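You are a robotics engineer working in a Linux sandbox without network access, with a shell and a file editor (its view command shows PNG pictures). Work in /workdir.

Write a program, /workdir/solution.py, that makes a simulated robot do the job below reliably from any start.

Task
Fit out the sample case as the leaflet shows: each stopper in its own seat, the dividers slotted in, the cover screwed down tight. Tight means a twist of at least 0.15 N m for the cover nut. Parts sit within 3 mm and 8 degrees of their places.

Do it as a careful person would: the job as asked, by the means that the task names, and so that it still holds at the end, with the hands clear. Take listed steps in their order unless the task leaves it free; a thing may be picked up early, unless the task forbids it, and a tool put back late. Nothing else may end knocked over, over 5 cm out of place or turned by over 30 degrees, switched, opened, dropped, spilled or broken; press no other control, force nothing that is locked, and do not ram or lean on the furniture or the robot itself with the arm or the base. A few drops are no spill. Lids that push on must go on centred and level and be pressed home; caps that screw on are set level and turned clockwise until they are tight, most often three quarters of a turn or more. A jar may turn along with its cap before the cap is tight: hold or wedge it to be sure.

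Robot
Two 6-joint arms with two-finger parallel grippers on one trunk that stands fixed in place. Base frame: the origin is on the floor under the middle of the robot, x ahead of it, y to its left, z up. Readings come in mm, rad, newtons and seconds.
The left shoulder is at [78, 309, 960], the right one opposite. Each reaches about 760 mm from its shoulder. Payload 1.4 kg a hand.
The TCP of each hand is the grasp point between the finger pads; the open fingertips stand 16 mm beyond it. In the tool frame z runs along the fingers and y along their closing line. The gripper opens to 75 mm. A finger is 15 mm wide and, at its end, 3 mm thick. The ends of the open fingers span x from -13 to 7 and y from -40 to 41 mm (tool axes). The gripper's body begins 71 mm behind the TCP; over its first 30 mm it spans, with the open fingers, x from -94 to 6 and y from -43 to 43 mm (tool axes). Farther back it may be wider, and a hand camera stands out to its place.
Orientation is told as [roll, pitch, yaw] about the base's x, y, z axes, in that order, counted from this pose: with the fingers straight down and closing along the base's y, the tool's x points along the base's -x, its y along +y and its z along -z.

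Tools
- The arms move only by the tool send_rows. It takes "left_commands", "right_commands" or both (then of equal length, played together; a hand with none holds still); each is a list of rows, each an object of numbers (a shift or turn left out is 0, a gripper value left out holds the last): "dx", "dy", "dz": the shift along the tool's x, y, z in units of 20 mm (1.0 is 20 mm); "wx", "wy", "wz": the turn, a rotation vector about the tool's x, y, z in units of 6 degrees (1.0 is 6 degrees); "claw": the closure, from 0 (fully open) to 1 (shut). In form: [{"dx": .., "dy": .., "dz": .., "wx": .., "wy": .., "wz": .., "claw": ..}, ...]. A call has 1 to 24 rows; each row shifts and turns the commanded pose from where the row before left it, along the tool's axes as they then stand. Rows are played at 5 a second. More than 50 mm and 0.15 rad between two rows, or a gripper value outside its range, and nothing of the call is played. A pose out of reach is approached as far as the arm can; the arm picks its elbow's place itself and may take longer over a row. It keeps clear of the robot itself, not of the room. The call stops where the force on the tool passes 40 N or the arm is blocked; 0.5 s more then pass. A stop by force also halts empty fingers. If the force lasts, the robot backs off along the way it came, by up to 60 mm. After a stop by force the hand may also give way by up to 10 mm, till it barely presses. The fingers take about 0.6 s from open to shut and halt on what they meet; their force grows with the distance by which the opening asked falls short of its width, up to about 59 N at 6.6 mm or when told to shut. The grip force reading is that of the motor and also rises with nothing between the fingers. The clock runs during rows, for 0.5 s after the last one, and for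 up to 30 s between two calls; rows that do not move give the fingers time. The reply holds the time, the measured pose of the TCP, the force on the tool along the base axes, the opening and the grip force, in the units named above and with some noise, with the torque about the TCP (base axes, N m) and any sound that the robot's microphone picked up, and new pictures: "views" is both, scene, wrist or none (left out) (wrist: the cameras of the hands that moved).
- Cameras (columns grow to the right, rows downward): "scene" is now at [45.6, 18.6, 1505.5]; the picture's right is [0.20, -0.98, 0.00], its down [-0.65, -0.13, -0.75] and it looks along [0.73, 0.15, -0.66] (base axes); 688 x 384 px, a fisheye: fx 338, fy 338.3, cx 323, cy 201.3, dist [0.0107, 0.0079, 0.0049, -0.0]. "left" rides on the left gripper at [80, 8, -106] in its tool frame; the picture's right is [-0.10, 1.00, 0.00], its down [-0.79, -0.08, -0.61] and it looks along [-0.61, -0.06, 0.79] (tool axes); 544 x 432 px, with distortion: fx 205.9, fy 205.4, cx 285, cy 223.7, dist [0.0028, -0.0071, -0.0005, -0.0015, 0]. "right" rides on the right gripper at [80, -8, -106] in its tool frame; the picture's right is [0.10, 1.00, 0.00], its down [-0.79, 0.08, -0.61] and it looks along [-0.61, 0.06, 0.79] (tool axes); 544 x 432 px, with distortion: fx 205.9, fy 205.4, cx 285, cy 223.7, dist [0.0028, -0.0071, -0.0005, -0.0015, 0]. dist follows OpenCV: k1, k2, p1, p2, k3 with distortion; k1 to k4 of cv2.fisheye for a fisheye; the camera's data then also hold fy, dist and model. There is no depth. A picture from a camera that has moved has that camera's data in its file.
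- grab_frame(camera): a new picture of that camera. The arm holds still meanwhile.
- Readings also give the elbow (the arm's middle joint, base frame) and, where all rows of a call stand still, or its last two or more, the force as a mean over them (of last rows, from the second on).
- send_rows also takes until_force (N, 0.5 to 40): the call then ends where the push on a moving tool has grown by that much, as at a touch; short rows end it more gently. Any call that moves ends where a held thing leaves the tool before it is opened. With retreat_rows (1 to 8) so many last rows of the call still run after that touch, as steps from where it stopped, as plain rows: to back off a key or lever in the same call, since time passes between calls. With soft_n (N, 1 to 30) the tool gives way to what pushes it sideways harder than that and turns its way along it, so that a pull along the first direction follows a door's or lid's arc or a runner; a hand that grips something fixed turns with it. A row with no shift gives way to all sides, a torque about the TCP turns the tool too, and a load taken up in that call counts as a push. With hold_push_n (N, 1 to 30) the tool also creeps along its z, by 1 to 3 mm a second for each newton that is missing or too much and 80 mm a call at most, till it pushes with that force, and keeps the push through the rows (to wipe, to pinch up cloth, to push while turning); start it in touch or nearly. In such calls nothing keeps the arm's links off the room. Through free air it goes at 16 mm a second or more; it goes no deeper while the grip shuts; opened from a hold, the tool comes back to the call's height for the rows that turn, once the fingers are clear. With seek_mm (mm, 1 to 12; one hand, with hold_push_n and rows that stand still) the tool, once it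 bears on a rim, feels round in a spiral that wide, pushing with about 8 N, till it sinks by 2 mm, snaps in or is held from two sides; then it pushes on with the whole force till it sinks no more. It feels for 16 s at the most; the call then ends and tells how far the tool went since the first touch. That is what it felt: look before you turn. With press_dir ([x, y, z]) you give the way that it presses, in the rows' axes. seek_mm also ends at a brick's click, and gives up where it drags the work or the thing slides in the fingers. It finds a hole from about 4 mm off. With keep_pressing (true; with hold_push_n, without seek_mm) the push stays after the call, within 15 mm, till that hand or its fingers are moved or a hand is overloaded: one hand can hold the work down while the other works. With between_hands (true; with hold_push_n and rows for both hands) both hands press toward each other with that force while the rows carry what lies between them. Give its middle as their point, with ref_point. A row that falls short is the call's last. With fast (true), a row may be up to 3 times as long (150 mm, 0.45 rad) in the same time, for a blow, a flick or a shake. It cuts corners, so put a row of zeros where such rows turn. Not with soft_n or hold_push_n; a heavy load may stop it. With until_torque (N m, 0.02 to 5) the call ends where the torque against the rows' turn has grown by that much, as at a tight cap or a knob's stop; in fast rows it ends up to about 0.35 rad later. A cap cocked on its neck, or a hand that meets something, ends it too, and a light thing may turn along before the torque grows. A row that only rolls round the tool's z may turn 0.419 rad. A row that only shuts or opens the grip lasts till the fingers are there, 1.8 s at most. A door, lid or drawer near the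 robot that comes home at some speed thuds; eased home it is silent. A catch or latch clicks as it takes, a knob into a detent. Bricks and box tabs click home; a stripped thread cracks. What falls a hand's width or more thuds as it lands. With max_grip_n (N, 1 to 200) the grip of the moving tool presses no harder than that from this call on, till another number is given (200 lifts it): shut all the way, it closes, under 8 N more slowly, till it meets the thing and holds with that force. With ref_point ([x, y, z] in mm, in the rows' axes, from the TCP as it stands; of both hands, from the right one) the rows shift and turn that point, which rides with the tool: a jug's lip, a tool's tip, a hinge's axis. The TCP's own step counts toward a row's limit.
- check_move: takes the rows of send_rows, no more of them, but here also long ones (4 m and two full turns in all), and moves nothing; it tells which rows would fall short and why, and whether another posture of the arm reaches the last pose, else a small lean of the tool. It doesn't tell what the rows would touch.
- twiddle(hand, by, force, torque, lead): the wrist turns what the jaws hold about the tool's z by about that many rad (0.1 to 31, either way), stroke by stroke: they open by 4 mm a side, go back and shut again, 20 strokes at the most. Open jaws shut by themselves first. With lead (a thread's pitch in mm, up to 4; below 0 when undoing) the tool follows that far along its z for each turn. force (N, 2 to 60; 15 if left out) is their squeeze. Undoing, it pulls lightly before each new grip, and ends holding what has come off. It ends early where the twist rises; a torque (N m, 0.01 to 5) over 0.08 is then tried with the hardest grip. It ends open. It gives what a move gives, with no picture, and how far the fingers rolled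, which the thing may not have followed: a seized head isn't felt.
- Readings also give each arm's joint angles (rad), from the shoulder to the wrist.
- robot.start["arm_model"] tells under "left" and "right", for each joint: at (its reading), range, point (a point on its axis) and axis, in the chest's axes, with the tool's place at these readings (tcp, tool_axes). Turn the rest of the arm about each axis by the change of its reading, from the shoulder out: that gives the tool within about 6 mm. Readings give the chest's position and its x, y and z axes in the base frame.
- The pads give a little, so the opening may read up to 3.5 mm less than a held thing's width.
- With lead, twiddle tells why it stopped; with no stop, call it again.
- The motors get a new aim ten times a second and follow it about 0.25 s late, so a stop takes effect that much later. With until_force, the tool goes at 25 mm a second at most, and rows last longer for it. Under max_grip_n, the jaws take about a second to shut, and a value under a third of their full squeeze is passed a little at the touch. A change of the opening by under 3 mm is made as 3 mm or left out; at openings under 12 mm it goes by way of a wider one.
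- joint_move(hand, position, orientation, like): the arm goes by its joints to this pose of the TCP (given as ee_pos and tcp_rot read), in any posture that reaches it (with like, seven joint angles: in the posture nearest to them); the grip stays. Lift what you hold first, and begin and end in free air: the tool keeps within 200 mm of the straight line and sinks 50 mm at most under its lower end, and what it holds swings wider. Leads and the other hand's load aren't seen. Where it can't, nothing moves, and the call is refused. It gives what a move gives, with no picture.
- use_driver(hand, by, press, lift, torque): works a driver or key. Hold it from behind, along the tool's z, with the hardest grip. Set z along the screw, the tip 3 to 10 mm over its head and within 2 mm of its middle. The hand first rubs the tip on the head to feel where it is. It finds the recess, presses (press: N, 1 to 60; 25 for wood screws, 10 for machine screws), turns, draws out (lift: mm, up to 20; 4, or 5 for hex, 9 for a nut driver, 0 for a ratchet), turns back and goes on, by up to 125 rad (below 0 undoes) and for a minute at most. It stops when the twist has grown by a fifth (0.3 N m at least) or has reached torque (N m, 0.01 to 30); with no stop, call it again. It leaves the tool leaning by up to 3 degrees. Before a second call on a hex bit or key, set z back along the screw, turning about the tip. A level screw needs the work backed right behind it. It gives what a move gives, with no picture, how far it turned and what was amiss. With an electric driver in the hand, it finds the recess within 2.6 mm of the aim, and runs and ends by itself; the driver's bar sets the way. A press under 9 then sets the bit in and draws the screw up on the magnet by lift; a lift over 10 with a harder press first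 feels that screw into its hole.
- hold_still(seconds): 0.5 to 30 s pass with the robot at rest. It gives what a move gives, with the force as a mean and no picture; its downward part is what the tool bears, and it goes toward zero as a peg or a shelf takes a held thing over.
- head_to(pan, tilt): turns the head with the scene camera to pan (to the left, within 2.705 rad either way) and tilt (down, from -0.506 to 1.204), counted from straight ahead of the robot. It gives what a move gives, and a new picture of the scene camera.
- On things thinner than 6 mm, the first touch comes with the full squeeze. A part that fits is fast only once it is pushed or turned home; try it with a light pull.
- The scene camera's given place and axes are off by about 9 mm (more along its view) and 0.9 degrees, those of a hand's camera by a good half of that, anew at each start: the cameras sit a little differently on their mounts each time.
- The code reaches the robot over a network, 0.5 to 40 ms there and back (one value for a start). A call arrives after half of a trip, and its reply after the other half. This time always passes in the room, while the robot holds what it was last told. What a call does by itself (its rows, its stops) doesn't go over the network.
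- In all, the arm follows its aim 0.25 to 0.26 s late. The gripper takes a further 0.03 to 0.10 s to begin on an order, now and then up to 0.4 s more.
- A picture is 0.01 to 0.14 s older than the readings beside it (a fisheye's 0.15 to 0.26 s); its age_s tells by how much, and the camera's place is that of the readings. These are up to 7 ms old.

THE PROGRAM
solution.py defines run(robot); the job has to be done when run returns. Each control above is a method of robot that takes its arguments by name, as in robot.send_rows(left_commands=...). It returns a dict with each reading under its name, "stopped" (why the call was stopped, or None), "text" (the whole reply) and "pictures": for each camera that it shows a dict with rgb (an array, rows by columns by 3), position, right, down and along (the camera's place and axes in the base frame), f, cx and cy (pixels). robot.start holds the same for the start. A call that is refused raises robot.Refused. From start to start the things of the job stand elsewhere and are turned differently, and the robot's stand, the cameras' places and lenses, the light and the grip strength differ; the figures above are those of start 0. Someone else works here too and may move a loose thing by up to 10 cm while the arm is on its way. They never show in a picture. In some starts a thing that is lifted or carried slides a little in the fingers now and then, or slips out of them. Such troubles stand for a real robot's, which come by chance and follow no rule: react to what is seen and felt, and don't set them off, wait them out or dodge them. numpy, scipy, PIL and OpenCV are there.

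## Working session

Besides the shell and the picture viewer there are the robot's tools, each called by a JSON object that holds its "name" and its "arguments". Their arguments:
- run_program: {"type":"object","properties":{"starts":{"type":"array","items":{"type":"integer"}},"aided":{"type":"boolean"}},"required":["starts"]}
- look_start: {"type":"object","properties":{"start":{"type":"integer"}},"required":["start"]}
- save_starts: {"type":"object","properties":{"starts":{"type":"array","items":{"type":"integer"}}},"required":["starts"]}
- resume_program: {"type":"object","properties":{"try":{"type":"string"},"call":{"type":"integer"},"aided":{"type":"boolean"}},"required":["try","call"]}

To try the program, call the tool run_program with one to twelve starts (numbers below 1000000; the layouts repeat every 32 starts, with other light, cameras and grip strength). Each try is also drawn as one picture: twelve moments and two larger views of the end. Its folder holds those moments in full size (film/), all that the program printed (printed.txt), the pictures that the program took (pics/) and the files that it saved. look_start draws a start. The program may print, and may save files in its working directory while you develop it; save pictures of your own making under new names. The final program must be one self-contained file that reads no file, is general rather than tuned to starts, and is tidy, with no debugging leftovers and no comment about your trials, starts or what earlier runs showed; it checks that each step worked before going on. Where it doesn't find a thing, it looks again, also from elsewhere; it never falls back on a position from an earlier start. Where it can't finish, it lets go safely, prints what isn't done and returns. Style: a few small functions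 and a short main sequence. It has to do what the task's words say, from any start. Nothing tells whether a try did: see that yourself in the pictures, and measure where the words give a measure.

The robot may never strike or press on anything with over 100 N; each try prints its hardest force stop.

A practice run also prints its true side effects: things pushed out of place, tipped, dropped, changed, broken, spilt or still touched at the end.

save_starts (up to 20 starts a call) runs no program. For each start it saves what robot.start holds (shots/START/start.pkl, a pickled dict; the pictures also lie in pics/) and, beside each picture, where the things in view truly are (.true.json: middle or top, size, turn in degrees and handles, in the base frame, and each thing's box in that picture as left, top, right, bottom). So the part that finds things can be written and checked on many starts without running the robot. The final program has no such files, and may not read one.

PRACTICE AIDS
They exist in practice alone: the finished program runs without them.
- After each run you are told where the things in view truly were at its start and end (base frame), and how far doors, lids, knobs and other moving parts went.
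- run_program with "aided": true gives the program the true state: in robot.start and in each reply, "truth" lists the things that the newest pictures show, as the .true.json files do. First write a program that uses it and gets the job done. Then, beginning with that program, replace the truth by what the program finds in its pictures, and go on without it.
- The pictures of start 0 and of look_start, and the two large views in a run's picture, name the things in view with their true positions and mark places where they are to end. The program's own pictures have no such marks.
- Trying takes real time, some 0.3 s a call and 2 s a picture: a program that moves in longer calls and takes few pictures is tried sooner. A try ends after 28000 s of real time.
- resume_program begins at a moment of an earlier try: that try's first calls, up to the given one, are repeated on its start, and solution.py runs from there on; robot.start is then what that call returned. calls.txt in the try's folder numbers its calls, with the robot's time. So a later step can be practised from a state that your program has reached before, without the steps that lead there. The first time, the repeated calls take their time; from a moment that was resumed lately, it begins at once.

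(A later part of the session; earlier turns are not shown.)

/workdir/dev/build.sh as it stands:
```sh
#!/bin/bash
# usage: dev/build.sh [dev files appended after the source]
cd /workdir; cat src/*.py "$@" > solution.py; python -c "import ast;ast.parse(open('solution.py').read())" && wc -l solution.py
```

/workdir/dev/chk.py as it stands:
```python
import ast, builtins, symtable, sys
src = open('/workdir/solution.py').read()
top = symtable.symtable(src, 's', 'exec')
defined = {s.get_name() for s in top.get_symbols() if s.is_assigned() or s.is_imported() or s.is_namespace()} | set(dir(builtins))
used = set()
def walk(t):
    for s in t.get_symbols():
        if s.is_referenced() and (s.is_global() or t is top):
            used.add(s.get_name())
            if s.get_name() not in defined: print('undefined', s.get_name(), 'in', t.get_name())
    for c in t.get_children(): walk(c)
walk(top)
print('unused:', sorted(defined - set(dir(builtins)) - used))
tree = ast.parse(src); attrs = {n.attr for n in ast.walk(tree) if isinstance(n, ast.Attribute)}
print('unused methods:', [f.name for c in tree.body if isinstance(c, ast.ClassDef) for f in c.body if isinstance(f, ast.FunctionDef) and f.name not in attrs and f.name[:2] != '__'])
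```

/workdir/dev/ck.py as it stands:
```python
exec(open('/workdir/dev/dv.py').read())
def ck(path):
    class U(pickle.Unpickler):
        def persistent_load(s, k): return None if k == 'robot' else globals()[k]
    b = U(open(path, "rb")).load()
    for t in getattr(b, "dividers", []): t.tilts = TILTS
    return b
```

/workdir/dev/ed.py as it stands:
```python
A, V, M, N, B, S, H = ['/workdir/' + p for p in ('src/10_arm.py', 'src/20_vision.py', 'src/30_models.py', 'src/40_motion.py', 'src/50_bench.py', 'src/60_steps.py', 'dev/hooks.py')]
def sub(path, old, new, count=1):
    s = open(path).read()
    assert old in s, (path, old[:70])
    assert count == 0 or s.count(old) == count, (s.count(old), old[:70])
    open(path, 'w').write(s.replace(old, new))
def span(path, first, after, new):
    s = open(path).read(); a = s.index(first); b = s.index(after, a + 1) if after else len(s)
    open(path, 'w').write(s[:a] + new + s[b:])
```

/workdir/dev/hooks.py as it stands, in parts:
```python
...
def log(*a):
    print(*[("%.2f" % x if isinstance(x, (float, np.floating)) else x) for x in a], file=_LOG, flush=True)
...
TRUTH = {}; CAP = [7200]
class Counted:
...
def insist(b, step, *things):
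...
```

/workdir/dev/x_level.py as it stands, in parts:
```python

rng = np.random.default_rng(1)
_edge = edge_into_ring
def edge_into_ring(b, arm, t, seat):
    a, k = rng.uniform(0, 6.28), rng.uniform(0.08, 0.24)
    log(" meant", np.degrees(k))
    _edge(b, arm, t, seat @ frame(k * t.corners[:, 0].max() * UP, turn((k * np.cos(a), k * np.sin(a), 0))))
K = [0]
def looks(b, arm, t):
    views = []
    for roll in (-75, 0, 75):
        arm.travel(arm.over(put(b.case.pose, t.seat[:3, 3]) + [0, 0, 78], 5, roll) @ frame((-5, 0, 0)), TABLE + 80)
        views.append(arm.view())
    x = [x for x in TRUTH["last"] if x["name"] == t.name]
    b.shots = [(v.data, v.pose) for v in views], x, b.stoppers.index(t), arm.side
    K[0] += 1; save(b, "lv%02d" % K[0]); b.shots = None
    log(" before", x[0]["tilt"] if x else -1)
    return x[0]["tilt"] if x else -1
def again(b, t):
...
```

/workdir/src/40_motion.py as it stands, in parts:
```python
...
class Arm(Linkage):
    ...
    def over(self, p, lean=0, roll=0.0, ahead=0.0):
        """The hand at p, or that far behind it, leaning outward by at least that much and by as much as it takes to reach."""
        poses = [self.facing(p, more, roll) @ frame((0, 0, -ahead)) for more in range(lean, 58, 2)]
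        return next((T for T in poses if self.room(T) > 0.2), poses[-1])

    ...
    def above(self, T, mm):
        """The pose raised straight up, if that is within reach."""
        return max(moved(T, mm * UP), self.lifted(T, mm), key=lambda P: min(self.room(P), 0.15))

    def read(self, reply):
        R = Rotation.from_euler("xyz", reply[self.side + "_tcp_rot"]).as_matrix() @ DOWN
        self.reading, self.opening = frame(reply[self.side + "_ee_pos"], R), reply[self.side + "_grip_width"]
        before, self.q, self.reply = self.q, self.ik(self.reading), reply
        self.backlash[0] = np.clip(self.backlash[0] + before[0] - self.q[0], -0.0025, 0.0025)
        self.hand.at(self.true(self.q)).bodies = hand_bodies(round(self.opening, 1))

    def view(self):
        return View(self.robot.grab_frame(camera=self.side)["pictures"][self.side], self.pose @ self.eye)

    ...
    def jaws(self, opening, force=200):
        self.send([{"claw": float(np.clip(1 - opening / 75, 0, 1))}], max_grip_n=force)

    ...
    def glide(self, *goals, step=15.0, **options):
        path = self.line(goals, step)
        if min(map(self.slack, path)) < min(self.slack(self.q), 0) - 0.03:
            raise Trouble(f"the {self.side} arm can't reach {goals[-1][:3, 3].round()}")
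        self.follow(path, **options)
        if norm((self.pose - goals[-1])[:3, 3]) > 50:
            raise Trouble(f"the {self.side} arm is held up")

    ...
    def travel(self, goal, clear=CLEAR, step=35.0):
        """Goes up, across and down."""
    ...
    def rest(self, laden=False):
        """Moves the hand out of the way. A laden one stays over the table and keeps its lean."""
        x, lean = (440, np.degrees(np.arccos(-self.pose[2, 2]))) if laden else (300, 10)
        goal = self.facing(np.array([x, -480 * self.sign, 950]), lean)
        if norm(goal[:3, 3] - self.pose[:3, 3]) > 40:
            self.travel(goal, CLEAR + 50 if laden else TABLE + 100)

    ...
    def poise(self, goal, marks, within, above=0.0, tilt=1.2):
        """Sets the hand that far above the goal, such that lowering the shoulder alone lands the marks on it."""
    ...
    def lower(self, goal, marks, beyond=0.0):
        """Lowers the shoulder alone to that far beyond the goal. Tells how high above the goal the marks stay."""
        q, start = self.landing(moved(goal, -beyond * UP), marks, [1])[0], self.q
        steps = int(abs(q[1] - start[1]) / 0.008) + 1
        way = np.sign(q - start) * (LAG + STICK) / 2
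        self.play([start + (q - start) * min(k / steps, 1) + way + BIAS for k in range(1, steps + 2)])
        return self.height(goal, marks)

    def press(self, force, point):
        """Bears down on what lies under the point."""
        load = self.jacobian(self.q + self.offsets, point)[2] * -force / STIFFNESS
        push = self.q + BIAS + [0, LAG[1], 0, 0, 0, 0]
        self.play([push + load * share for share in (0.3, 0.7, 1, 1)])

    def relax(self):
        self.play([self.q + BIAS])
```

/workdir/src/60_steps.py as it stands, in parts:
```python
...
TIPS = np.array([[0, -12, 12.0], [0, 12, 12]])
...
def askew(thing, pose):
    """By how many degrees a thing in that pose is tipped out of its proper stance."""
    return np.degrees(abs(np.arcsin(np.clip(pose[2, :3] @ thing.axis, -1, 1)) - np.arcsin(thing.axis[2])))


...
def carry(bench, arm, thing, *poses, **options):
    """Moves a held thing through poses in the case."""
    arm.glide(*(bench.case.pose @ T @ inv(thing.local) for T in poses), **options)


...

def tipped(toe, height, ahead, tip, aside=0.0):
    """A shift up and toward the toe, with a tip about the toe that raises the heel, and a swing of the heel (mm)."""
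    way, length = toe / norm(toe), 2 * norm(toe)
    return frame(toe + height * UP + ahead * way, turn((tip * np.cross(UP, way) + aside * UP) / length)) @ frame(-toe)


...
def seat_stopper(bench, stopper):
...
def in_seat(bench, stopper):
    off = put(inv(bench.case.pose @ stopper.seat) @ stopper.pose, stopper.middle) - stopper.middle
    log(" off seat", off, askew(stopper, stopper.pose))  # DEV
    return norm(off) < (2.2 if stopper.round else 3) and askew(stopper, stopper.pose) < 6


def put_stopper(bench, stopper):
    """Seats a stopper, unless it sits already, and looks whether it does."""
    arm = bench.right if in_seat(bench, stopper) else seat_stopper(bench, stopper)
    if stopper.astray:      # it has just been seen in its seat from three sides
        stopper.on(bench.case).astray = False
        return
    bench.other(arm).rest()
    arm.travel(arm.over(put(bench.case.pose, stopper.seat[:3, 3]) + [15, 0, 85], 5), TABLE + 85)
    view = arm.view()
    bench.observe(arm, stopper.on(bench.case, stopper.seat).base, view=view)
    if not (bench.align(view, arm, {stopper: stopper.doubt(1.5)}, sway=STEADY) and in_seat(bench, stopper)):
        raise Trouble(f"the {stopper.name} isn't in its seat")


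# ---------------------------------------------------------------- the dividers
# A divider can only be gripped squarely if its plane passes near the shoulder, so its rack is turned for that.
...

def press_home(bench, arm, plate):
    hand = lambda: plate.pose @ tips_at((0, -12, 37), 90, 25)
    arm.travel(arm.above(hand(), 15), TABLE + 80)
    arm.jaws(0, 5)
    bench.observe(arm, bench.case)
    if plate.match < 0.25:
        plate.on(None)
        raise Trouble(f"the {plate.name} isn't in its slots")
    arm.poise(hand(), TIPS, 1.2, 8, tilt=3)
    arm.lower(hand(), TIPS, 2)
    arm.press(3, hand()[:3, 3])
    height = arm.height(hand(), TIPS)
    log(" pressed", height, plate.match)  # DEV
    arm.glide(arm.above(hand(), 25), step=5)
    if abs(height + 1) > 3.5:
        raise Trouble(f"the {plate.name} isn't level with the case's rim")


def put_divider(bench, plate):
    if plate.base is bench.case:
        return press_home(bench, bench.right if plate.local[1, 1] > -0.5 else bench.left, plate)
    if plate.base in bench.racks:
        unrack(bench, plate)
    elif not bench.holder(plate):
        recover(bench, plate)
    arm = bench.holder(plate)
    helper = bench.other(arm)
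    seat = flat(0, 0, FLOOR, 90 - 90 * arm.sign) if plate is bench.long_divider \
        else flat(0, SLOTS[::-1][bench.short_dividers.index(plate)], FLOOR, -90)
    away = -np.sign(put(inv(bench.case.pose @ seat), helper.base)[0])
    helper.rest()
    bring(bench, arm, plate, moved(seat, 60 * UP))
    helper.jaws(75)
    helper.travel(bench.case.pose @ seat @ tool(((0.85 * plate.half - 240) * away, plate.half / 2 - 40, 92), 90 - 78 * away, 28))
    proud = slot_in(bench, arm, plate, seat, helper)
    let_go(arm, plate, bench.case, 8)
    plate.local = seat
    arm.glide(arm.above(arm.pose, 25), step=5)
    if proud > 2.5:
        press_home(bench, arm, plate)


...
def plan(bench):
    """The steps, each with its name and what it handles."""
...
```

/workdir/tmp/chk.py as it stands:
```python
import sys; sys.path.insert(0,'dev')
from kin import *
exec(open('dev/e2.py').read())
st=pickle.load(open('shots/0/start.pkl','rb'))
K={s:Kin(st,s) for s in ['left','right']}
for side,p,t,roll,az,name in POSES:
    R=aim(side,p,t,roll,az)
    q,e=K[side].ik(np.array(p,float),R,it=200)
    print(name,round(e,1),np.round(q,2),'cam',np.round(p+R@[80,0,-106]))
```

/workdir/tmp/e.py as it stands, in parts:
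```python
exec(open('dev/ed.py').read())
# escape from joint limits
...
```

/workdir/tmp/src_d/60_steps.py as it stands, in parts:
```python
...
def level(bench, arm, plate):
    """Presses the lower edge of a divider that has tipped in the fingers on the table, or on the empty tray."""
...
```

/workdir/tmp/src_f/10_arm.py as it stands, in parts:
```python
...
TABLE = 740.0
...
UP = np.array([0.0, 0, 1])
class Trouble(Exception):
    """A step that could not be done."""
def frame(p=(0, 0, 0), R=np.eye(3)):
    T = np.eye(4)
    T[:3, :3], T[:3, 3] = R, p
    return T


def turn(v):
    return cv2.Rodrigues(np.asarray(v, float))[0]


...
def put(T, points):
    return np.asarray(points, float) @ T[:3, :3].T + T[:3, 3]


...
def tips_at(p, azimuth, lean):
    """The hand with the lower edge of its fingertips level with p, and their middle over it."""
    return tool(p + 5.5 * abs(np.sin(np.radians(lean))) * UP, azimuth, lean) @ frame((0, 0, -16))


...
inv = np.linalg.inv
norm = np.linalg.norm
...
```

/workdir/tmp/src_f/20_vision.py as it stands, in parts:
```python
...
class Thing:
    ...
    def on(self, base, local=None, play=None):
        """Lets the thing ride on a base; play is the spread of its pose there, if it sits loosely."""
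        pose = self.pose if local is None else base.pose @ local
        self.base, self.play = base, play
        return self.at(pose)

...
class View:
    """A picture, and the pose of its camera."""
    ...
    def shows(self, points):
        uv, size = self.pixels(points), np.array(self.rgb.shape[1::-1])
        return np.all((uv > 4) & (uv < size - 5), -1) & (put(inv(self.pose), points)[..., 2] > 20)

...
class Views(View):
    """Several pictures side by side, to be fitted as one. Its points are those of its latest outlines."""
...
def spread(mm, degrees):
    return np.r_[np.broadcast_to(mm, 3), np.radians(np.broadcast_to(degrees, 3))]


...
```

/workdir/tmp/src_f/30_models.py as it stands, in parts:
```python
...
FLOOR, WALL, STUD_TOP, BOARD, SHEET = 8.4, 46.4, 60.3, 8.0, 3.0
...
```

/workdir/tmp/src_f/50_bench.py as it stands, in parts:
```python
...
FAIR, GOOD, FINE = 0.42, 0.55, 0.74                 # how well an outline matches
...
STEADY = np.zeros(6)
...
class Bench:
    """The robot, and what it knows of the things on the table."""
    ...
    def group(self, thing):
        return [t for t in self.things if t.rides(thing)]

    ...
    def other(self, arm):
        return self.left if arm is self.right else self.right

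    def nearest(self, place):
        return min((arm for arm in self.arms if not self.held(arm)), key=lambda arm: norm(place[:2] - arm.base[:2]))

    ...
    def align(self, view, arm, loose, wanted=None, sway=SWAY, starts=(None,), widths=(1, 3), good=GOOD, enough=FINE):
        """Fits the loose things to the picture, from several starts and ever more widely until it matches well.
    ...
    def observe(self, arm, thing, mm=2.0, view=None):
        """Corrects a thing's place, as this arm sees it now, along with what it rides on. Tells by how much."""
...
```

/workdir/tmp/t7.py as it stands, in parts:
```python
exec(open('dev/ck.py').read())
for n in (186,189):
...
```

{"name": "run_program", "arguments": {"starts": [39,4,57], "aided": true}}

```text
start 39: the program ran to its end; ended at 1031 s after 761 calls; force stops 0; side effects: none; picture: runs/051_start39/film.png
truly, at the start (base frame, mm): sample case middle [566.0, 14.0, 770.0], turned -93.0 degrees; long wine cork middle [477.0, -414.0, 760.0], turned -99.0 degrees; natural wine cork middle [501.0, -263.0, 760.0], turned -99.0 degrees; fat sparkling cork middle [470.0, -465.0, 763.0], turned -99.0 degrees; dark granule cork middle [493.0, -313.0, 759.0], turned -99.0 degrees; short wine cork middle [485.0, -364.0, 759.0], turned -99.0 degrees; plastic-top stopper middle [556.0, -375.0, 764.0], turned -99.0 degrees; wood-top stopper middle [541.0, -476.0, 765.0], turned -99.0 degrees; jar bung middle [572.0, -274.0, 760.0], turned -99.0 degrees; metal-top stopper middle [564.0, -324.0, 764.0], turned -99.0 degrees; tapered flask cork middle [549.0, -425.0, 764.0], turned -99.0 degrees; long divider middle [723.0, 39.0, 766.0], turned -96.0 degrees; short divider middle [709.0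, -335.0, 766.0], turned -72.0 degrees; short divider middle [743.0, -324.0, 766.0], turned -72.0 degrees; short divider middle [778.0, -313.0, 766.0], turned -72.0 degrees; short divider middle [812.0, -301.0, 766.0], turned -72.0 degrees
truly, at the end (base frame, mm): sample case middle [441.0, -5.0, 770.0], turned -90.0 degrees; long wine cork middle [477.0, -414.0, 761.0], turned -99.0 degrees; fat sparkling cork middle [464.0, -464.0, 763.0], turned -100.0 degrees; short wine cork middle [485.0, -364.0, 759.0], turned -99.0 degrees; plastic-top stopper middle [477.0, 114.0, 764.0], turned -58.0 degrees; wood-top stopper middle [477.0, 55.0, 765.0], turned -81.0 degrees; jar bung middle [476.0, -5.0, 761.0], turned -100.0 degrees; metal-top stopper middle [475.0, -65.0, 765.0], turned -97.0 degrees; tapered flask cork middle [549.0, -425.0, 764.0], turned -99.0 degrees; long divider middle [723.0, 39.0, 766.0], turned -96.0 degrees; short divider middle [709.0, -335.0, 766.0], turned -72.0 degrees; short divider middle [743.0, -324.0, 766.0], turned -72.0 degrees; short divider middle [778.0, -313.0, 766.0], turned -72.0 degrees; short divider middle [812.0, -301.0, 766.0], turned -72.0 degrees; case cover middle [567.0, 296.0, 753.0], turned 2.0 degrees; cover nut middle [433.0, 428.0, 746.0], turned -3.0 degrees
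Trouble: the right arm can't reach [462.  70. 785.].
Trouble: the right arm can't reach [470.  58. 785.].
Trouble: the right arm can't reach [466.  66. 785.].
Trouble: the plastic-top stopper isn't where it was.
Trouble: the right arm can't reach [465.   6. 772.].
Trouble: the right arm can't reach [467.   5. 774.].
Trouble: the jar bung doesn't go into its ring.

start 4: the program ran to its end; ended at 962 s after 696 calls; force stops 0; side effects: none; picture: runs/051_start4/film.png
truly, at the start (base frame, mm): sample case middle [562.0, 15.0, 770.0], turned -91.0 degrees; long wine cork middle [464.0, -377.0, 760.0], turned -79.0 degrees; natural wine cork middle [436.0, -227.0, 760.0], turned -79.0 degrees; fat sparkling cork middle [473.0, -428.0, 763.0], turned -79.0 degrees; dark granule cork middle [445.0, -277.0, 759.0], turned -79.0 degrees; short wine cork middle [454.0, -327.0, 759.0], turned -79.0 degrees; plastic-top stopper middle [525.0, -314.0, 764.0], turned -79.0 degrees; wood-top stopper middle [544.0, -414.0, 765.0], turned -79.0 degrees; jar bung middle [506.0, -214.0, 760.0], turned -79.0 degrees; metal-top stopper middle [516.0, -264.0, 764.0], turned -79.0 degrees; tapered flask cork middle [534.0, -364.0, 764.0], turned -79.0 degrees; long divider middle [753.0, -19.0, 766.0], turned -99.0 degrees; short divider middle [649.0, -330.0, 766.0], turned -75.0 degrees; short divider middle [684.0, -321.0, 766.0], turned -75.0 degrees; short divider middle [718.0, -312.0, 766.0], turned -75.0 degrees; short divider middle [753.0, -303.0, 766.0], turned -75.0 degrees
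truly, at the end (base frame, mm): sample case middle [435.0, 13.0, 770.0], turned -89.0 degrees; long wine cork middle [463.0, -378.0, 761.0], turned -80.0 degrees; fat sparkling cork middle [464.0, -429.0, 763.0], turned -79.0 degrees; short wine cork middle [454.0, -327.0, 759.0], turned -80.0 degrees; plastic-top stopper middle [526.0, -315.0, 764.0], turned -80.0 degrees; wood-top stopper middle [468.0, 74.0, 765.0], turned -115.0 degrees; tapered flask cork middle [535.0, -365.0, 764.0], turned -79.0 degrees; long divider middle [753.0, -19.0, 766.0], turned -99.0 degrees; short divider middle [649.0, -330.0, 766.0], turned -75.0 degrees; short divider middle [684.0, -321.0, 766.0], turned -75.0 degrees; short divider middle [718.0, -312.0, 766.0], turned -75.0 degrees; short divider middle [753.0, -303.0, 766.0], turned -75.0 degrees; case cover middle [688.0, 299.0, 753.0], turned 0.0 degrees; cover nut middle [428.0, 278.0, 746.0], turned -81.0 degrees; cover nut middle [468.0, 346.0, 746.0], turned -24.0 degrees; cover nut middle [429.0, -515.0, 746.0], turned -145.0 degrees
Trouble: the cover nut isn't where it was.
Trouble: the wood-top stopper doesn't go into its ring.
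Trouble: the wood-top stopper has slid in the fingers.
Trouble: the right arm can't reach [466.  70. 784.].

start 57: the program ran to its end; ended at 1103 s after 854 calls; force stops 0; side effects: show bung is still touched; picture: runs/051_start57/film.png
truly, at the start (base frame, mm): sample case middle [594.0, -5.0, 770.0], turned -84.0 degrees; long wine cork middle [446.0, -413.0, 760.0], turned -98.0 degrees; natural wine cork middle [466.0, -262.0, 760.0], turned -98.0 degrees; fat sparkling cork middle [439.0, -464.0, 763.0], turned -98.0 degrees; dark granule cork middle [460.0, -312.0, 759.0], turned -98.0 degrees; short wine cork middle [453.0, -363.0, 759.0], turned -98.0 degrees; plastic-top stopper middle [524.0, -372.0, 764.0], turned -98.0 degrees; wood-top stopper middle [511.0, -473.0, 765.0], turned -98.0 degrees; jar bung middle [538.0, -271.0, 760.0], turned -98.0 degrees; metal-top stopper middle [531.0, -322.0, 764.0], turned -98.0 degrees; tapered flask cork middle [517.0, -423.0, 764.0], turned -98.0 degrees; long divider middle [748.0, 0.0, 766.0], turned -94.0 degrees; short divider middle [657.0, -272.0, 766.0], turned -80.0 degrees; short divider middle [693.0, -266.0, 766.0], turned -80.0 degrees; short divider middle [728.0, -260.0, 766.0], turned -80.0 degrees; short divider middle [764.0, -254.0, 766.0], turned -80.0 degrees
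truly, at the end (base frame, mm): sample case middle [420.0, 4.0, 770.0], turned -91.0 degrees; long wine cork middle [446.0, -413.0, 761.0], turned -98.0 degrees; fat sparkling cork middle [435.0, -463.0, 763.0], turned -98.0 degrees; plastic-top stopper middle [458.0, 124.0, 764.0], turned -61.0 degrees; wood-top stopper middle [456.0, 63.0, 765.0], turned -61.0 degrees; jar bung middle [453.0, 1.0, 764.0], turned -103.0 degrees; metal-top stopper middle [454.0, -57.0, 764.0], turned -101.0 degrees; long divider middle [748.0, 0.0, 766.0], turned -94.0 degrees; short divider middle [657.0, -272.0, 766.0], turned -80.0 degrees; short divider middle [693.0, -266.0, 766.0], turned -80.0 degrees; short divider middle [728.0, -260.0, 766.0], turned -80.0 degrees; short divider middle [764.0, -254.0, 766.0], turned -80.0 degrees; case cover middle [591.0, 323.0, 753.0], turned -2.0 degrees; cover nut middle [441.0, 462.0, 746.0], turned -43.0 degrees; cover nut middle [428.0, 541.0, 746.0], turned -41.0 degrees; cover nut middle [418.0, -550.0, 746.0], turned -128.0 degrees
Trouble: the wood-top stopper doesn't go into its ring.
Trouble: the right arm can't reach [470.  61. 786.].
Trouble: the right arm can't reach [466.  65. 784.].
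Trouble: the right arm can't reach [467.   4. 776.].
Trouble: the right arm can't reach [464.   6. 776.].
Trouble: the jar bung doesn't go into its ring.
Trouble: the right arm can't reach [466.   3. 777.].
CRASH
```

```bash
cd /workdir && cat > tmp/t10.py <<'E'
import re,glob,sys
for f in sorted(glob.glob(f'/workdir/runs/{sys.argv[1]}*/log.txt')):
    out=[]
    for part in open(f).read().split('STEP ')[1:]:
        if part.startswith('again'):
            out.append(part[6]+str(part.count('drawn'))+' '+' '.join(a[:3]+'='+b for a,b in re.findall(r' (before|F\d+|after) (\S+)',part))+' '+' '.join(','.join(x.split()) for x in re.findall(r' at \[(.*?)\]',part)))
    print(f[14:-8],'; '.join(out))
E
python tmp/t10.py 051; tail -2 runs/051_start57/log.txt
```

```text
051_start39 w4 bef=4 F0=4 F5=3 F12=0 aft=0 -2.6,0.4,-1.8 -2.,0.4,0.1 -1.9,1.4,2.5; m2 bef=2 ; p1 bef=0 ; j7 bef=1 
051_start4 w10 bef=4 F0=3 F5=0 F12=0 aft=0 -2.3,1.3,-2.3 -2.,2.6,-0.1 -0.8,2.9,1.4
051_start57 w10 bef=0 ; m1 bef=4 F0=3 F5=3 F12=0 aft=0 0.9,0.1,-1.7 1.2,-0.2,-1. 1.5,-1.4,0.5; p1 bef=7 F0=7 F5=7 F12=6 aft=0 -2.9,-0.4,-3.3 -1.8,-0.4,-2.5 0.2,-0.7,-1.6; j10  
RuntimeError: time cap
```

```bash
cd /workdir && cat > tmp/t11.py <<'E'
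exec(open('dev/ck.py').read())
for f in sorted(glob.glob('runs/05[12]*/lv*.ck')):
    out=[]
    for use in ((1,),(0,2),(0,1,2)):
        b=ck(f); shots,x,i,side=b.shots; t=b.stoppers[i]
        views=[View(d,p) for k,(d,p) in enumerate(shots) if k in use]
        for v in views: b.align(v,None,{},[b.case,*b.studs],spread(2,0.4),widths=[1],good=FAIR)
        V=Views(views)
        for _ in range(2): m=b.align(V,None,{t:spread((1,1,1),(6,6,0))},sway=STEADY,widths=[1])
        out.append('%.1f (m%.2f z%.1f off%.1f)'%(askew(t,t.pose),m,(t.local-t.seat)[2,3],norm((put(inv(t.seat)@t.local,t.middle)-t.middle))))
    print(f[5:-3],t.name[:6],x[0]['tilt'],*out)
E
python tmp/t11.py 2>&1 | grep -v '^ '
```

```text
051_start39/lv01 wood-t 4 3.6 (m0.90 z0.5 off0.6) 4.4 (m0.94 z0.6 off1.0) 4.5 (m0.95 z0.8 off1.1)
051_start39/lv02 metal- 2 2.3 (m0.95 z-0.2 off0.5) 1.9 (m0.95 z-0.6 off0.8) 2.2 (m0.97 z-0.6 off0.8)
051_start39/lv03 plasti 0 2.6 (m0.86 z0.5 off1.1) 0.5 (m0.84 z-0.3 off0.5) 0.7 (m0.89 z-0.2 off0.5)
051_start39/lv04 jar bu 1 1.1 (m0.94 z0.1 off0.2) 1.8 (m0.92 z0.0 off0.4) 1.7 (m0.93 z0.2 off0.4)
051_start4/lv01 wood-t 4 4.8 (m0.90 z0.6 off1.1) 3.7 (m0.92 z0.9 off1.5) 4.5 (m0.91 z1.0 off1.5)
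051_start57/lv01 wood-t 0 0.5 (m0.91 z-0.1 off0.2) 0.6 (m0.89 z-0.5 off0.5) 0.6 (m0.90 z-0.3 off0.4)
051_start57/lv02 metal- 4 4.0 (m0.93 z0.1 off0.4) 4.0 (m0.95 z-0.2 off0.3) 4.3 (m0.95 z-0.1 off0.3)
051_start57/lv03 plasti 7 3.0 (m0.87 z0.2 off0.5) 5.9 (m0.85 z1.0 off1.2) 6.2 (m0.89 z1.1 off1.3)
```

```bash
cd /workdir && python - <<'E'
exec(open('dev/ed.py').read())
span(S,"def put_stopper(bench, stopper):","# ---------------------------------------------------------------- the dividers",'''def inspect(bench, arm, stopper):
    """Looks at a stopper in its seat from two sides, so that a slant shows."""
    bench.other(arm).rest()
    arm.jaws(40)
    views = []
    for roll in sorted((-70, 70), key=lambda roll: roll * arm.q[5]):
        arm.travel(arm.over(stopper.on(bench.case, stopper.seat).place + 85 * UP, 5, roll), TABLE + 85)
        views.append(arm.view())
    bench.observe(arm, bench.case, view=views[1])
    bench.align(views[0], None, {}, bench.group(bench.case), spread(2, 0.4), widths=[1], good=FAIR)
    for _ in range(2):
        if not bench.align(Views(views), None, {stopper: spread(1, 6 - 6 * stopper.spin)}, sway=STEADY, widths=[1]):
            raise Trouble(f"the {stopper.name} isn't in its seat")
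    log(" inspected", stopper.match, stopper.seen, askew(stopper, stopper.pose))  # DEV


def put_stopper(bench, stopper):
    """Seats a stopper, unless it sits already, and looks whether it does. One that is jammed askew in its ring is pressed level."""
    arm = bench.right if in_seat(bench, stopper) else seat_stopper(bench, stopper)
    if stopper.astray:      # it has just been seen in its seat from three sides
        stopper.on(bench.case).astray = False
    else:
        inspect(bench, arm, stopper)
    for force in (13, 18):
        if stopper.round and askew(stopper, stopper.pose) > 3.5:
            arm, top = bench.nearest(stopper.place), np.r_[stopper.centre[:2], TABLE + FLOOR + stopper.corners[:, 2].max()]
            log(" pressing", press_on(bench, arm, stopper, arm.over(top, ahead=16), force))  # DEV
            inspect(bench, arm, stopper)
    if not in_seat(bench, stopper):
        raise Trouble(f"the {stopper.name} doesn't sit right")


''')
sub(S,'''            log(" pressing", press_on(bench, arm, stopper, arm.over(top, ahead=16), force))  # DEV
''','''            press_on(bench, arm, stopper, arm.over(top, ahead=16), force)
''')
span(S,"def press_home(bench, arm, plate):","def put_divider(",'''def press_home(bench, arm, plate):
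    if abs(press_on(bench, arm, plate, plate.pose @ tips_at((0, -12, 37), 90, 25), 3) + 1) > 3.5:
        raise Trouble(f"the {plate.name} isn't level with the case's rim")


''')
sub(S,"def tipped(toe,",'''def press_on(bench, arm, thing, hand, force):
    """Presses with shut fingers on a part in the case. Tells how high they stay above that hand pose."""
    goal = lambda grip=inv(bench.case.pose) @ hand: bench.case.pose @ grip
    bench.other(arm).rest()
    arm.travel(arm.above(goal(), 18), TABLE + 80)
    arm.jaws(0, 5)
    bench.observe(arm, bench.case)
    if thing.match < 0.25:
        thing.on(None)
        raise Trouble(f"the {thing.name} isn't in its place")
    arm.poise(goal(), TIPS, 1.2, 8, tilt=3)
    arm.lower(goal(), TIPS, 2)
    arm.press(force, goal()[:3, 3])
    height = arm.height(goal(), TIPS)
    log(" pressed", height, thing.match)  # DEV
    arm.relax()
    arm.glide(arm.above(goal(), 25), step=5)
    return height


def tipped(toe,''')
open('dev/x_level.py','w').write('''
rng = np.random.default_rng(1)
_edge = edge_into_ring
def edge_into_ring(b, arm, t, seat):
    _edge(b, arm, t, seat)
    a, k = rng.uniform(0, 6.28), rng.uniform(0.08, 0.2)
    log(" meant", np.degrees(k))
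    with suppress(Trouble): carry(b, arm, t, seat @ frame(0.3 * k * t.corners[:, 0].max() * UP, turn((k * np.cos(a), k * np.sin(a), 0))), step=5)
_inspect = inspect
def inspect(b, arm, t):
    try: _inspect(b, arm, t)
    finally: log(" truetilt", [x["tilt"] for x in TRUTH["last"] if x["name"] == t.name])
def main(robot):
    robot = Counted(robot); b = Bench(robot); CAP[0] = 1600
    for name, step, *things in plan(b)[:26]: insist(b, step, *things)
    log("END", robot.t, "real", int(time.time() - _T0))
''')
E
dev/build.sh dev/hooks.py dev/x_level.py; python dev/chk.py; grep -n "torque" runs/0{19,20,21,22}_start0/printed.txt runs/0{19,20,21,22}_start0/log.txt 2>/dev/null | head -3 | cut -c1-300
```

```text
2192 solution.py
unused: ['_run', 'extra', 'load', 'os', 'renew', 'snap', 'spy', 'truth', 'tt']
unused methods: []
```

{"name": "run_program", "arguments": {"starts": [39,4,57,8], "aided": true}}

```text
start 39: the program ran to its end; ended at 1015 s after 725 calls; force stops 0; side effects: none; picture: runs/052_start39/film.png
truly, at the start (base frame, mm): sample case middle [566.0, 14.0, 770.0], turned -93.0 degrees; long wine cork middle [477.0, -414.0, 760.0], turned -99.0 degrees; natural wine cork middle [501.0, -263.0, 760.0], turned -99.0 degrees; fat sparkling cork middle [470.0, -465.0, 763.0], turned -99.0 degrees; dark granule cork middle [493.0, -313.0, 759.0], turned -99.0 degrees; short wine cork middle [485.0, -364.0, 759.0], turned -99.0 degrees; plastic-top stopper middle [556.0, -375.0, 764.0], turned -99.0 degrees; wood-top stopper middle [541.0, -476.0, 765.0], turned -99.0 degrees; jar bung middle [572.0, -274.0, 760.0], turned -99.0 degrees; metal-top stopper middle [564.0, -324.0, 764.0], turned -99.0 degrees; tapered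 flask cork middle [549.0, -425.0, 764.0], turned -99.0 degrees; long divider middle [723.0, 39.0, 766.0], turned -96.0 degrees; short divider middle [709.0, -335.0, 766.0], turned -72.0 degrees; short divider middle [743.0, -324.0, 766.0], turned -72.0 degrees; short divider middle [778.0, -313.0, 766.0], turned -72.0 degrees; short divider middle [812.0, -301.0, 766.0], turned -72.0 degrees
truly, at the end (base frame, mm): sample case middle [441.0, -6.0, 770.0], turned -90.0 degrees; long wine cork middle [406.0, 112.0, 761.0], turned -90.0 degrees; natural wine cork middle [406.0, 53.0, 760.0], turned -90.0 degrees; fat sparkling cork middle [405.0, -7.0, 763.0], turned -90.0 degrees; dark granule cork middle [405.0, -67.0, 760.0], turned -90.0 degrees; short wine cork middle [406.0, -126.0, 759.0], turned -90.0 degrees; plastic-top stopper middle [477.0, 114.0, 764.0], turned -46.0 degrees; wood-top stopper middle [476.0, 54.0, 765.0], turned -78.0 degrees; jar bung middle [476.0, -6.0, 762.0], turned -100.0 degrees; metal-top stopper middle [475.0, -67.0, 765.0], turned -97.0 degrees; tapered flask cork middle [476.0, -127.0, 765.0], turned -100.0 degrees; long divider middle [723.0, 39.0, 766.0], turned -96.0 degrees; short divider middle [778.0, -313.0, 766.0], turned -72.0 degrees; short divider middle [812.0, -301.0, 766.0], turned -72.0 degrees; case cover middle [567.0, 296.0, 753.0], turned 2.0 degrees; cover nut middle [441.0, 427.0, 746.0], turned -20.0 degrees

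start 4: the program ran to its end; ended at 1250 s after 893 calls; force stops 0; side effects: none; picture: runs/052_start4/film.png
truly, at the start (base frame, mm): sample case middle [562.0, 15.0, 770.0], turned -91.0 degrees; long wine cork middle [464.0, -377.0, 760.0], turned -79.0 degrees; natural wine cork middle [436.0, -227.0, 760.0], turned -79.0 degrees; fat sparkling cork middle [473.0, -428.0, 763.0], turned -79.0 degrees; dark granule cork middle [445.0, -277.0, 759.0], turned -79.0 degrees; short wine cork middle [454.0, -327.0, 759.0], turned -79.0 degrees; plastic-top stopper middle [525.0, -314.0, 764.0], turned -79.0 degrees; wood-top stopper middle [544.0, -414.0, 765.0], turned -79.0 degrees; jar bung middle [506.0, -214.0, 760.0], turned -79.0 degrees; metal-top stopper middle [516.0, -264.0, 764.0], turned -79.0 degrees; tapered flask cork middle [534.0, -364.0, 764.0], turned -79.0 degrees; long divider middle [753.0, -19.0, 766.0], turned -99.0 degrees; short divider middle [649.0, -330.0, 766.0], turned -75.0 degrees; short divider middle [684.0, -321.0, 766.0], turned -75.0 degrees; short divider middle [718.0, -312.0, 766.0], turned -75.0 degrees; short divider middle [753.0, -303.0, 766.0], turned -75.0 degrees
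truly, at the end (base frame, mm): sample case middle [440.0, 12.0, 770.0], turned -90.0 degrees; long wine cork middle [404.0, 132.0, 761.0], turned -90.0 degrees; natural wine cork middle [404.0, 72.0, 760.0], turned -90.0 degrees; fat sparkling cork middle [405.0, 12.0, 763.0], turned -89.0 degrees; dark granule cork middle [405.0, -46.0, 760.0], turned -90.0 degrees; short wine cork middle [406.0, -108.0, 759.0], turned -89.0 degrees; plastic-top stopper middle [475.0, 132.0, 764.0], turned -50.0 degrees; wood-top stopper middle [475.0, 72.0, 765.0], turned -82.0 degrees; jar bung middle [474.0, 13.0, 760.0], turned -70.0 degrees; metal-top stopper middle [475.0, -48.0, 765.0], turned -80.0 degrees; tapered flask cork middle [475.0, -108.0, 764.0], turned -80.0 degrees; long divider middle [753.0, -19.0, 766.0], turned -99.0 degrees; short divider middle [649.0, -330.0, 766.0], turned -75.0 degrees; short divider middle [684.0, -321.0, 766.0], turned -75.0 degrees; short divider middle [718.0, -312.0, 766.0], turned -75.0 degrees; case cover middle [688.0, 299.0, 753.0], turned 0.0 degrees
Trouble: the wood-top stopper isn't in its seat.
Trouble: the fat sparkling cork doesn't sit right.

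start 57: the program ran to its end; ended at 1005 s after 731 calls; force stops 0; side effects: none; picture: runs/052_start57/film.png
truly, at the start (base frame, mm): sample case middle [594.0, -5.0, 770.0], turned -84.0 degrees; long wine cork middle [446.0, -413.0, 760.0], turned -98.0 degrees; natural wine cork middle [466.0, -262.0, 760.0], turned -98.0 degrees; fat sparkling cork middle [439.0, -464.0, 763.0], turned -98.0 degrees; dark granule cork middle [460.0, -312.0, 759.0], turned -98.0 degrees; short wine cork middle [453.0, -363.0, 759.0], turned -98.0 degrees; plastic-top stopper middle [524.0, -372.0, 764.0], turned -98.0 degrees; wood-top stopper middle [511.0, -473.0, 765.0], turned -98.0 degrees; jar bung middle [538.0, -271.0, 760.0], turned -98.0 degrees; metal-top stopper middle [531.0, -322.0, 764.0], turned -98.0 degrees; tapered flask cork middle [517.0, -423.0, 764.0], turned -98.0 degrees; long divider middle [748.0, 0.0, 766.0], turned -94.0 degrees; short divider middle [657.0, -272.0, 766.0], turned -80.0 degrees; short divider middle [693.0, -266.0, 766.0], turned -80.0 degrees; short divider middle [728.0, -260.0, 766.0], turned -80.0 degrees; short divider middle [764.0, -254.0, 766.0], turned -80.0 degrees
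truly, at the end (base frame, mm): sample case middle [421.0, 7.0, 770.0], turned -92.0 degrees; long wine cork middle [389.0, 127.0, 761.0], turned -91.0 degrees; natural wine cork middle [387.0, 67.0, 760.0], turned -92.0 degrees; fat sparkling cork middle [386.0, 7.0, 763.0], turned -91.0 degrees; dark granule cork middle [386.0, -50.0, 760.0], turned -92.0 degrees; short wine cork middle [382.0, -112.0, 759.0], turned -92.0 degrees; plastic-top stopper middle [460.0, 126.0, 765.0], turned -68.0 degrees; wood-top stopper middle [458.0, 66.0, 765.0], turned -91.0 degrees; jar bung middle [456.0, 7.0, 762.0], turned -102.0 degrees; metal-top stopper middle [455.0, -54.0, 764.0], turned -102.0 degrees; tapered flask cork middle [453.0, -114.0, 764.0], turned -101.0 degrees; long divider middle [748.0, 0.0, 766.0], turned -94.0 degrees; short divider middle [657.0, -272.0, 766.0], turned -80.0 degrees; short divider middle [693.0, -266.0, 766.0], turned -80.0 degrees; short divider middle [728.0, -260.0, 766.0], turned -80.0 degrees; short divider middle [764.0, -254.0, 766.0], turned -80.0 degrees
Trouble: the cover nut isn't where it was.

start 8: the program ran to its end; ended at 961 s after 730 calls; force stops 0; side effects: none; picture: runs/052_start8/film.png
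truly, at the start (base frame, mm): sample case middle [569.0, -4.0, 770.0], turned -95.0 degrees; long wine cork middle [455.0, -382.0, 760.0], turned -91.0 degrees; natural wine cork middle [459.0, -229.0, 760.0], turned -91.0 degrees; fat sparkling cork middle [454.0, -433.0, 763.0], turned -91.0 degrees; dark granule cork middle [458.0, -280.0, 759.0], turned -91.0 degrees; short wine cork middle [456.0, -331.0, 759.0], turned -91.0 degrees; plastic-top stopper middle [528.0, -333.0, 764.0], turned -91.0 degrees; wood-top stopper middle [526.0, -435.0, 765.0], turned -91.0 degrees; jar bung middle [531.0, -231.0, 760.0], turned -91.0 degrees; metal-top stopper middle [530.0, -282.0, 764.0], turned -91.0 degrees; tapered flask cork middle [527.0, -384.0, 764.0], turned -91.0 degrees; long divider middle [743.0, 31.0, 766.0], turned -99.0 degrees; short divider middle [658.0, -331.0, 766.0], turned -77.0 degrees; short divider middle [693.0, -323.0, 766.0], turned -77.0 degrees; short divider middle [728.0, -314.0, 766.0], turned -77.0 degrees; short divider middle [763.0, -306.0, 766.0], turned -77.0 degrees
truly, at the end (base frame, mm): sample case middle [446.0, 7.0, 770.0], turned -87.0 degrees; long wine cork middle [403.0, 125.0, 761.0], turned -87.0 degrees; natural wine cork middle [408.0, 63.0, 760.0], turned -87.0 degrees; fat sparkling cork middle [412.0, 4.0, 763.0], turned -87.0 degrees; dark granule cork middle [413.0, -56.0, 760.0], turned -87.0 degrees; short wine cork middle [417.0, -115.0, 759.0], turned -87.0 degrees; plastic-top stopper middle [474.0, 129.0, 764.0], turned -2.0 degrees; wood-top stopper middle [477.0, 68.0, 765.0], turned -86.0 degrees; jar bung middle [480.0, 9.0, 760.0], turned -86.0 degrees; metal-top stopper middle [484.0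, -51.0, 767.0], turned -92.0 degrees; tapered flask cork middle [488.0, -112.0, 765.0], turned -87.0 degrees; long divider middle [743.0, 31.0, 766.0], turned -99.0 degrees; short divider middle [658.0, -331.0, 766.0], turned -77.0 degrees; short divider middle [693.0, -323.0, 766.0], turned -77.0 degrees; short divider middle [728.0, -314.0, 766.0], turned -77.0 degrees; short divider middle [763.0, -306.0, 766.0], turned -77.0 degrees
Trouble: the plastic-top stopper isn't in its seat.
```

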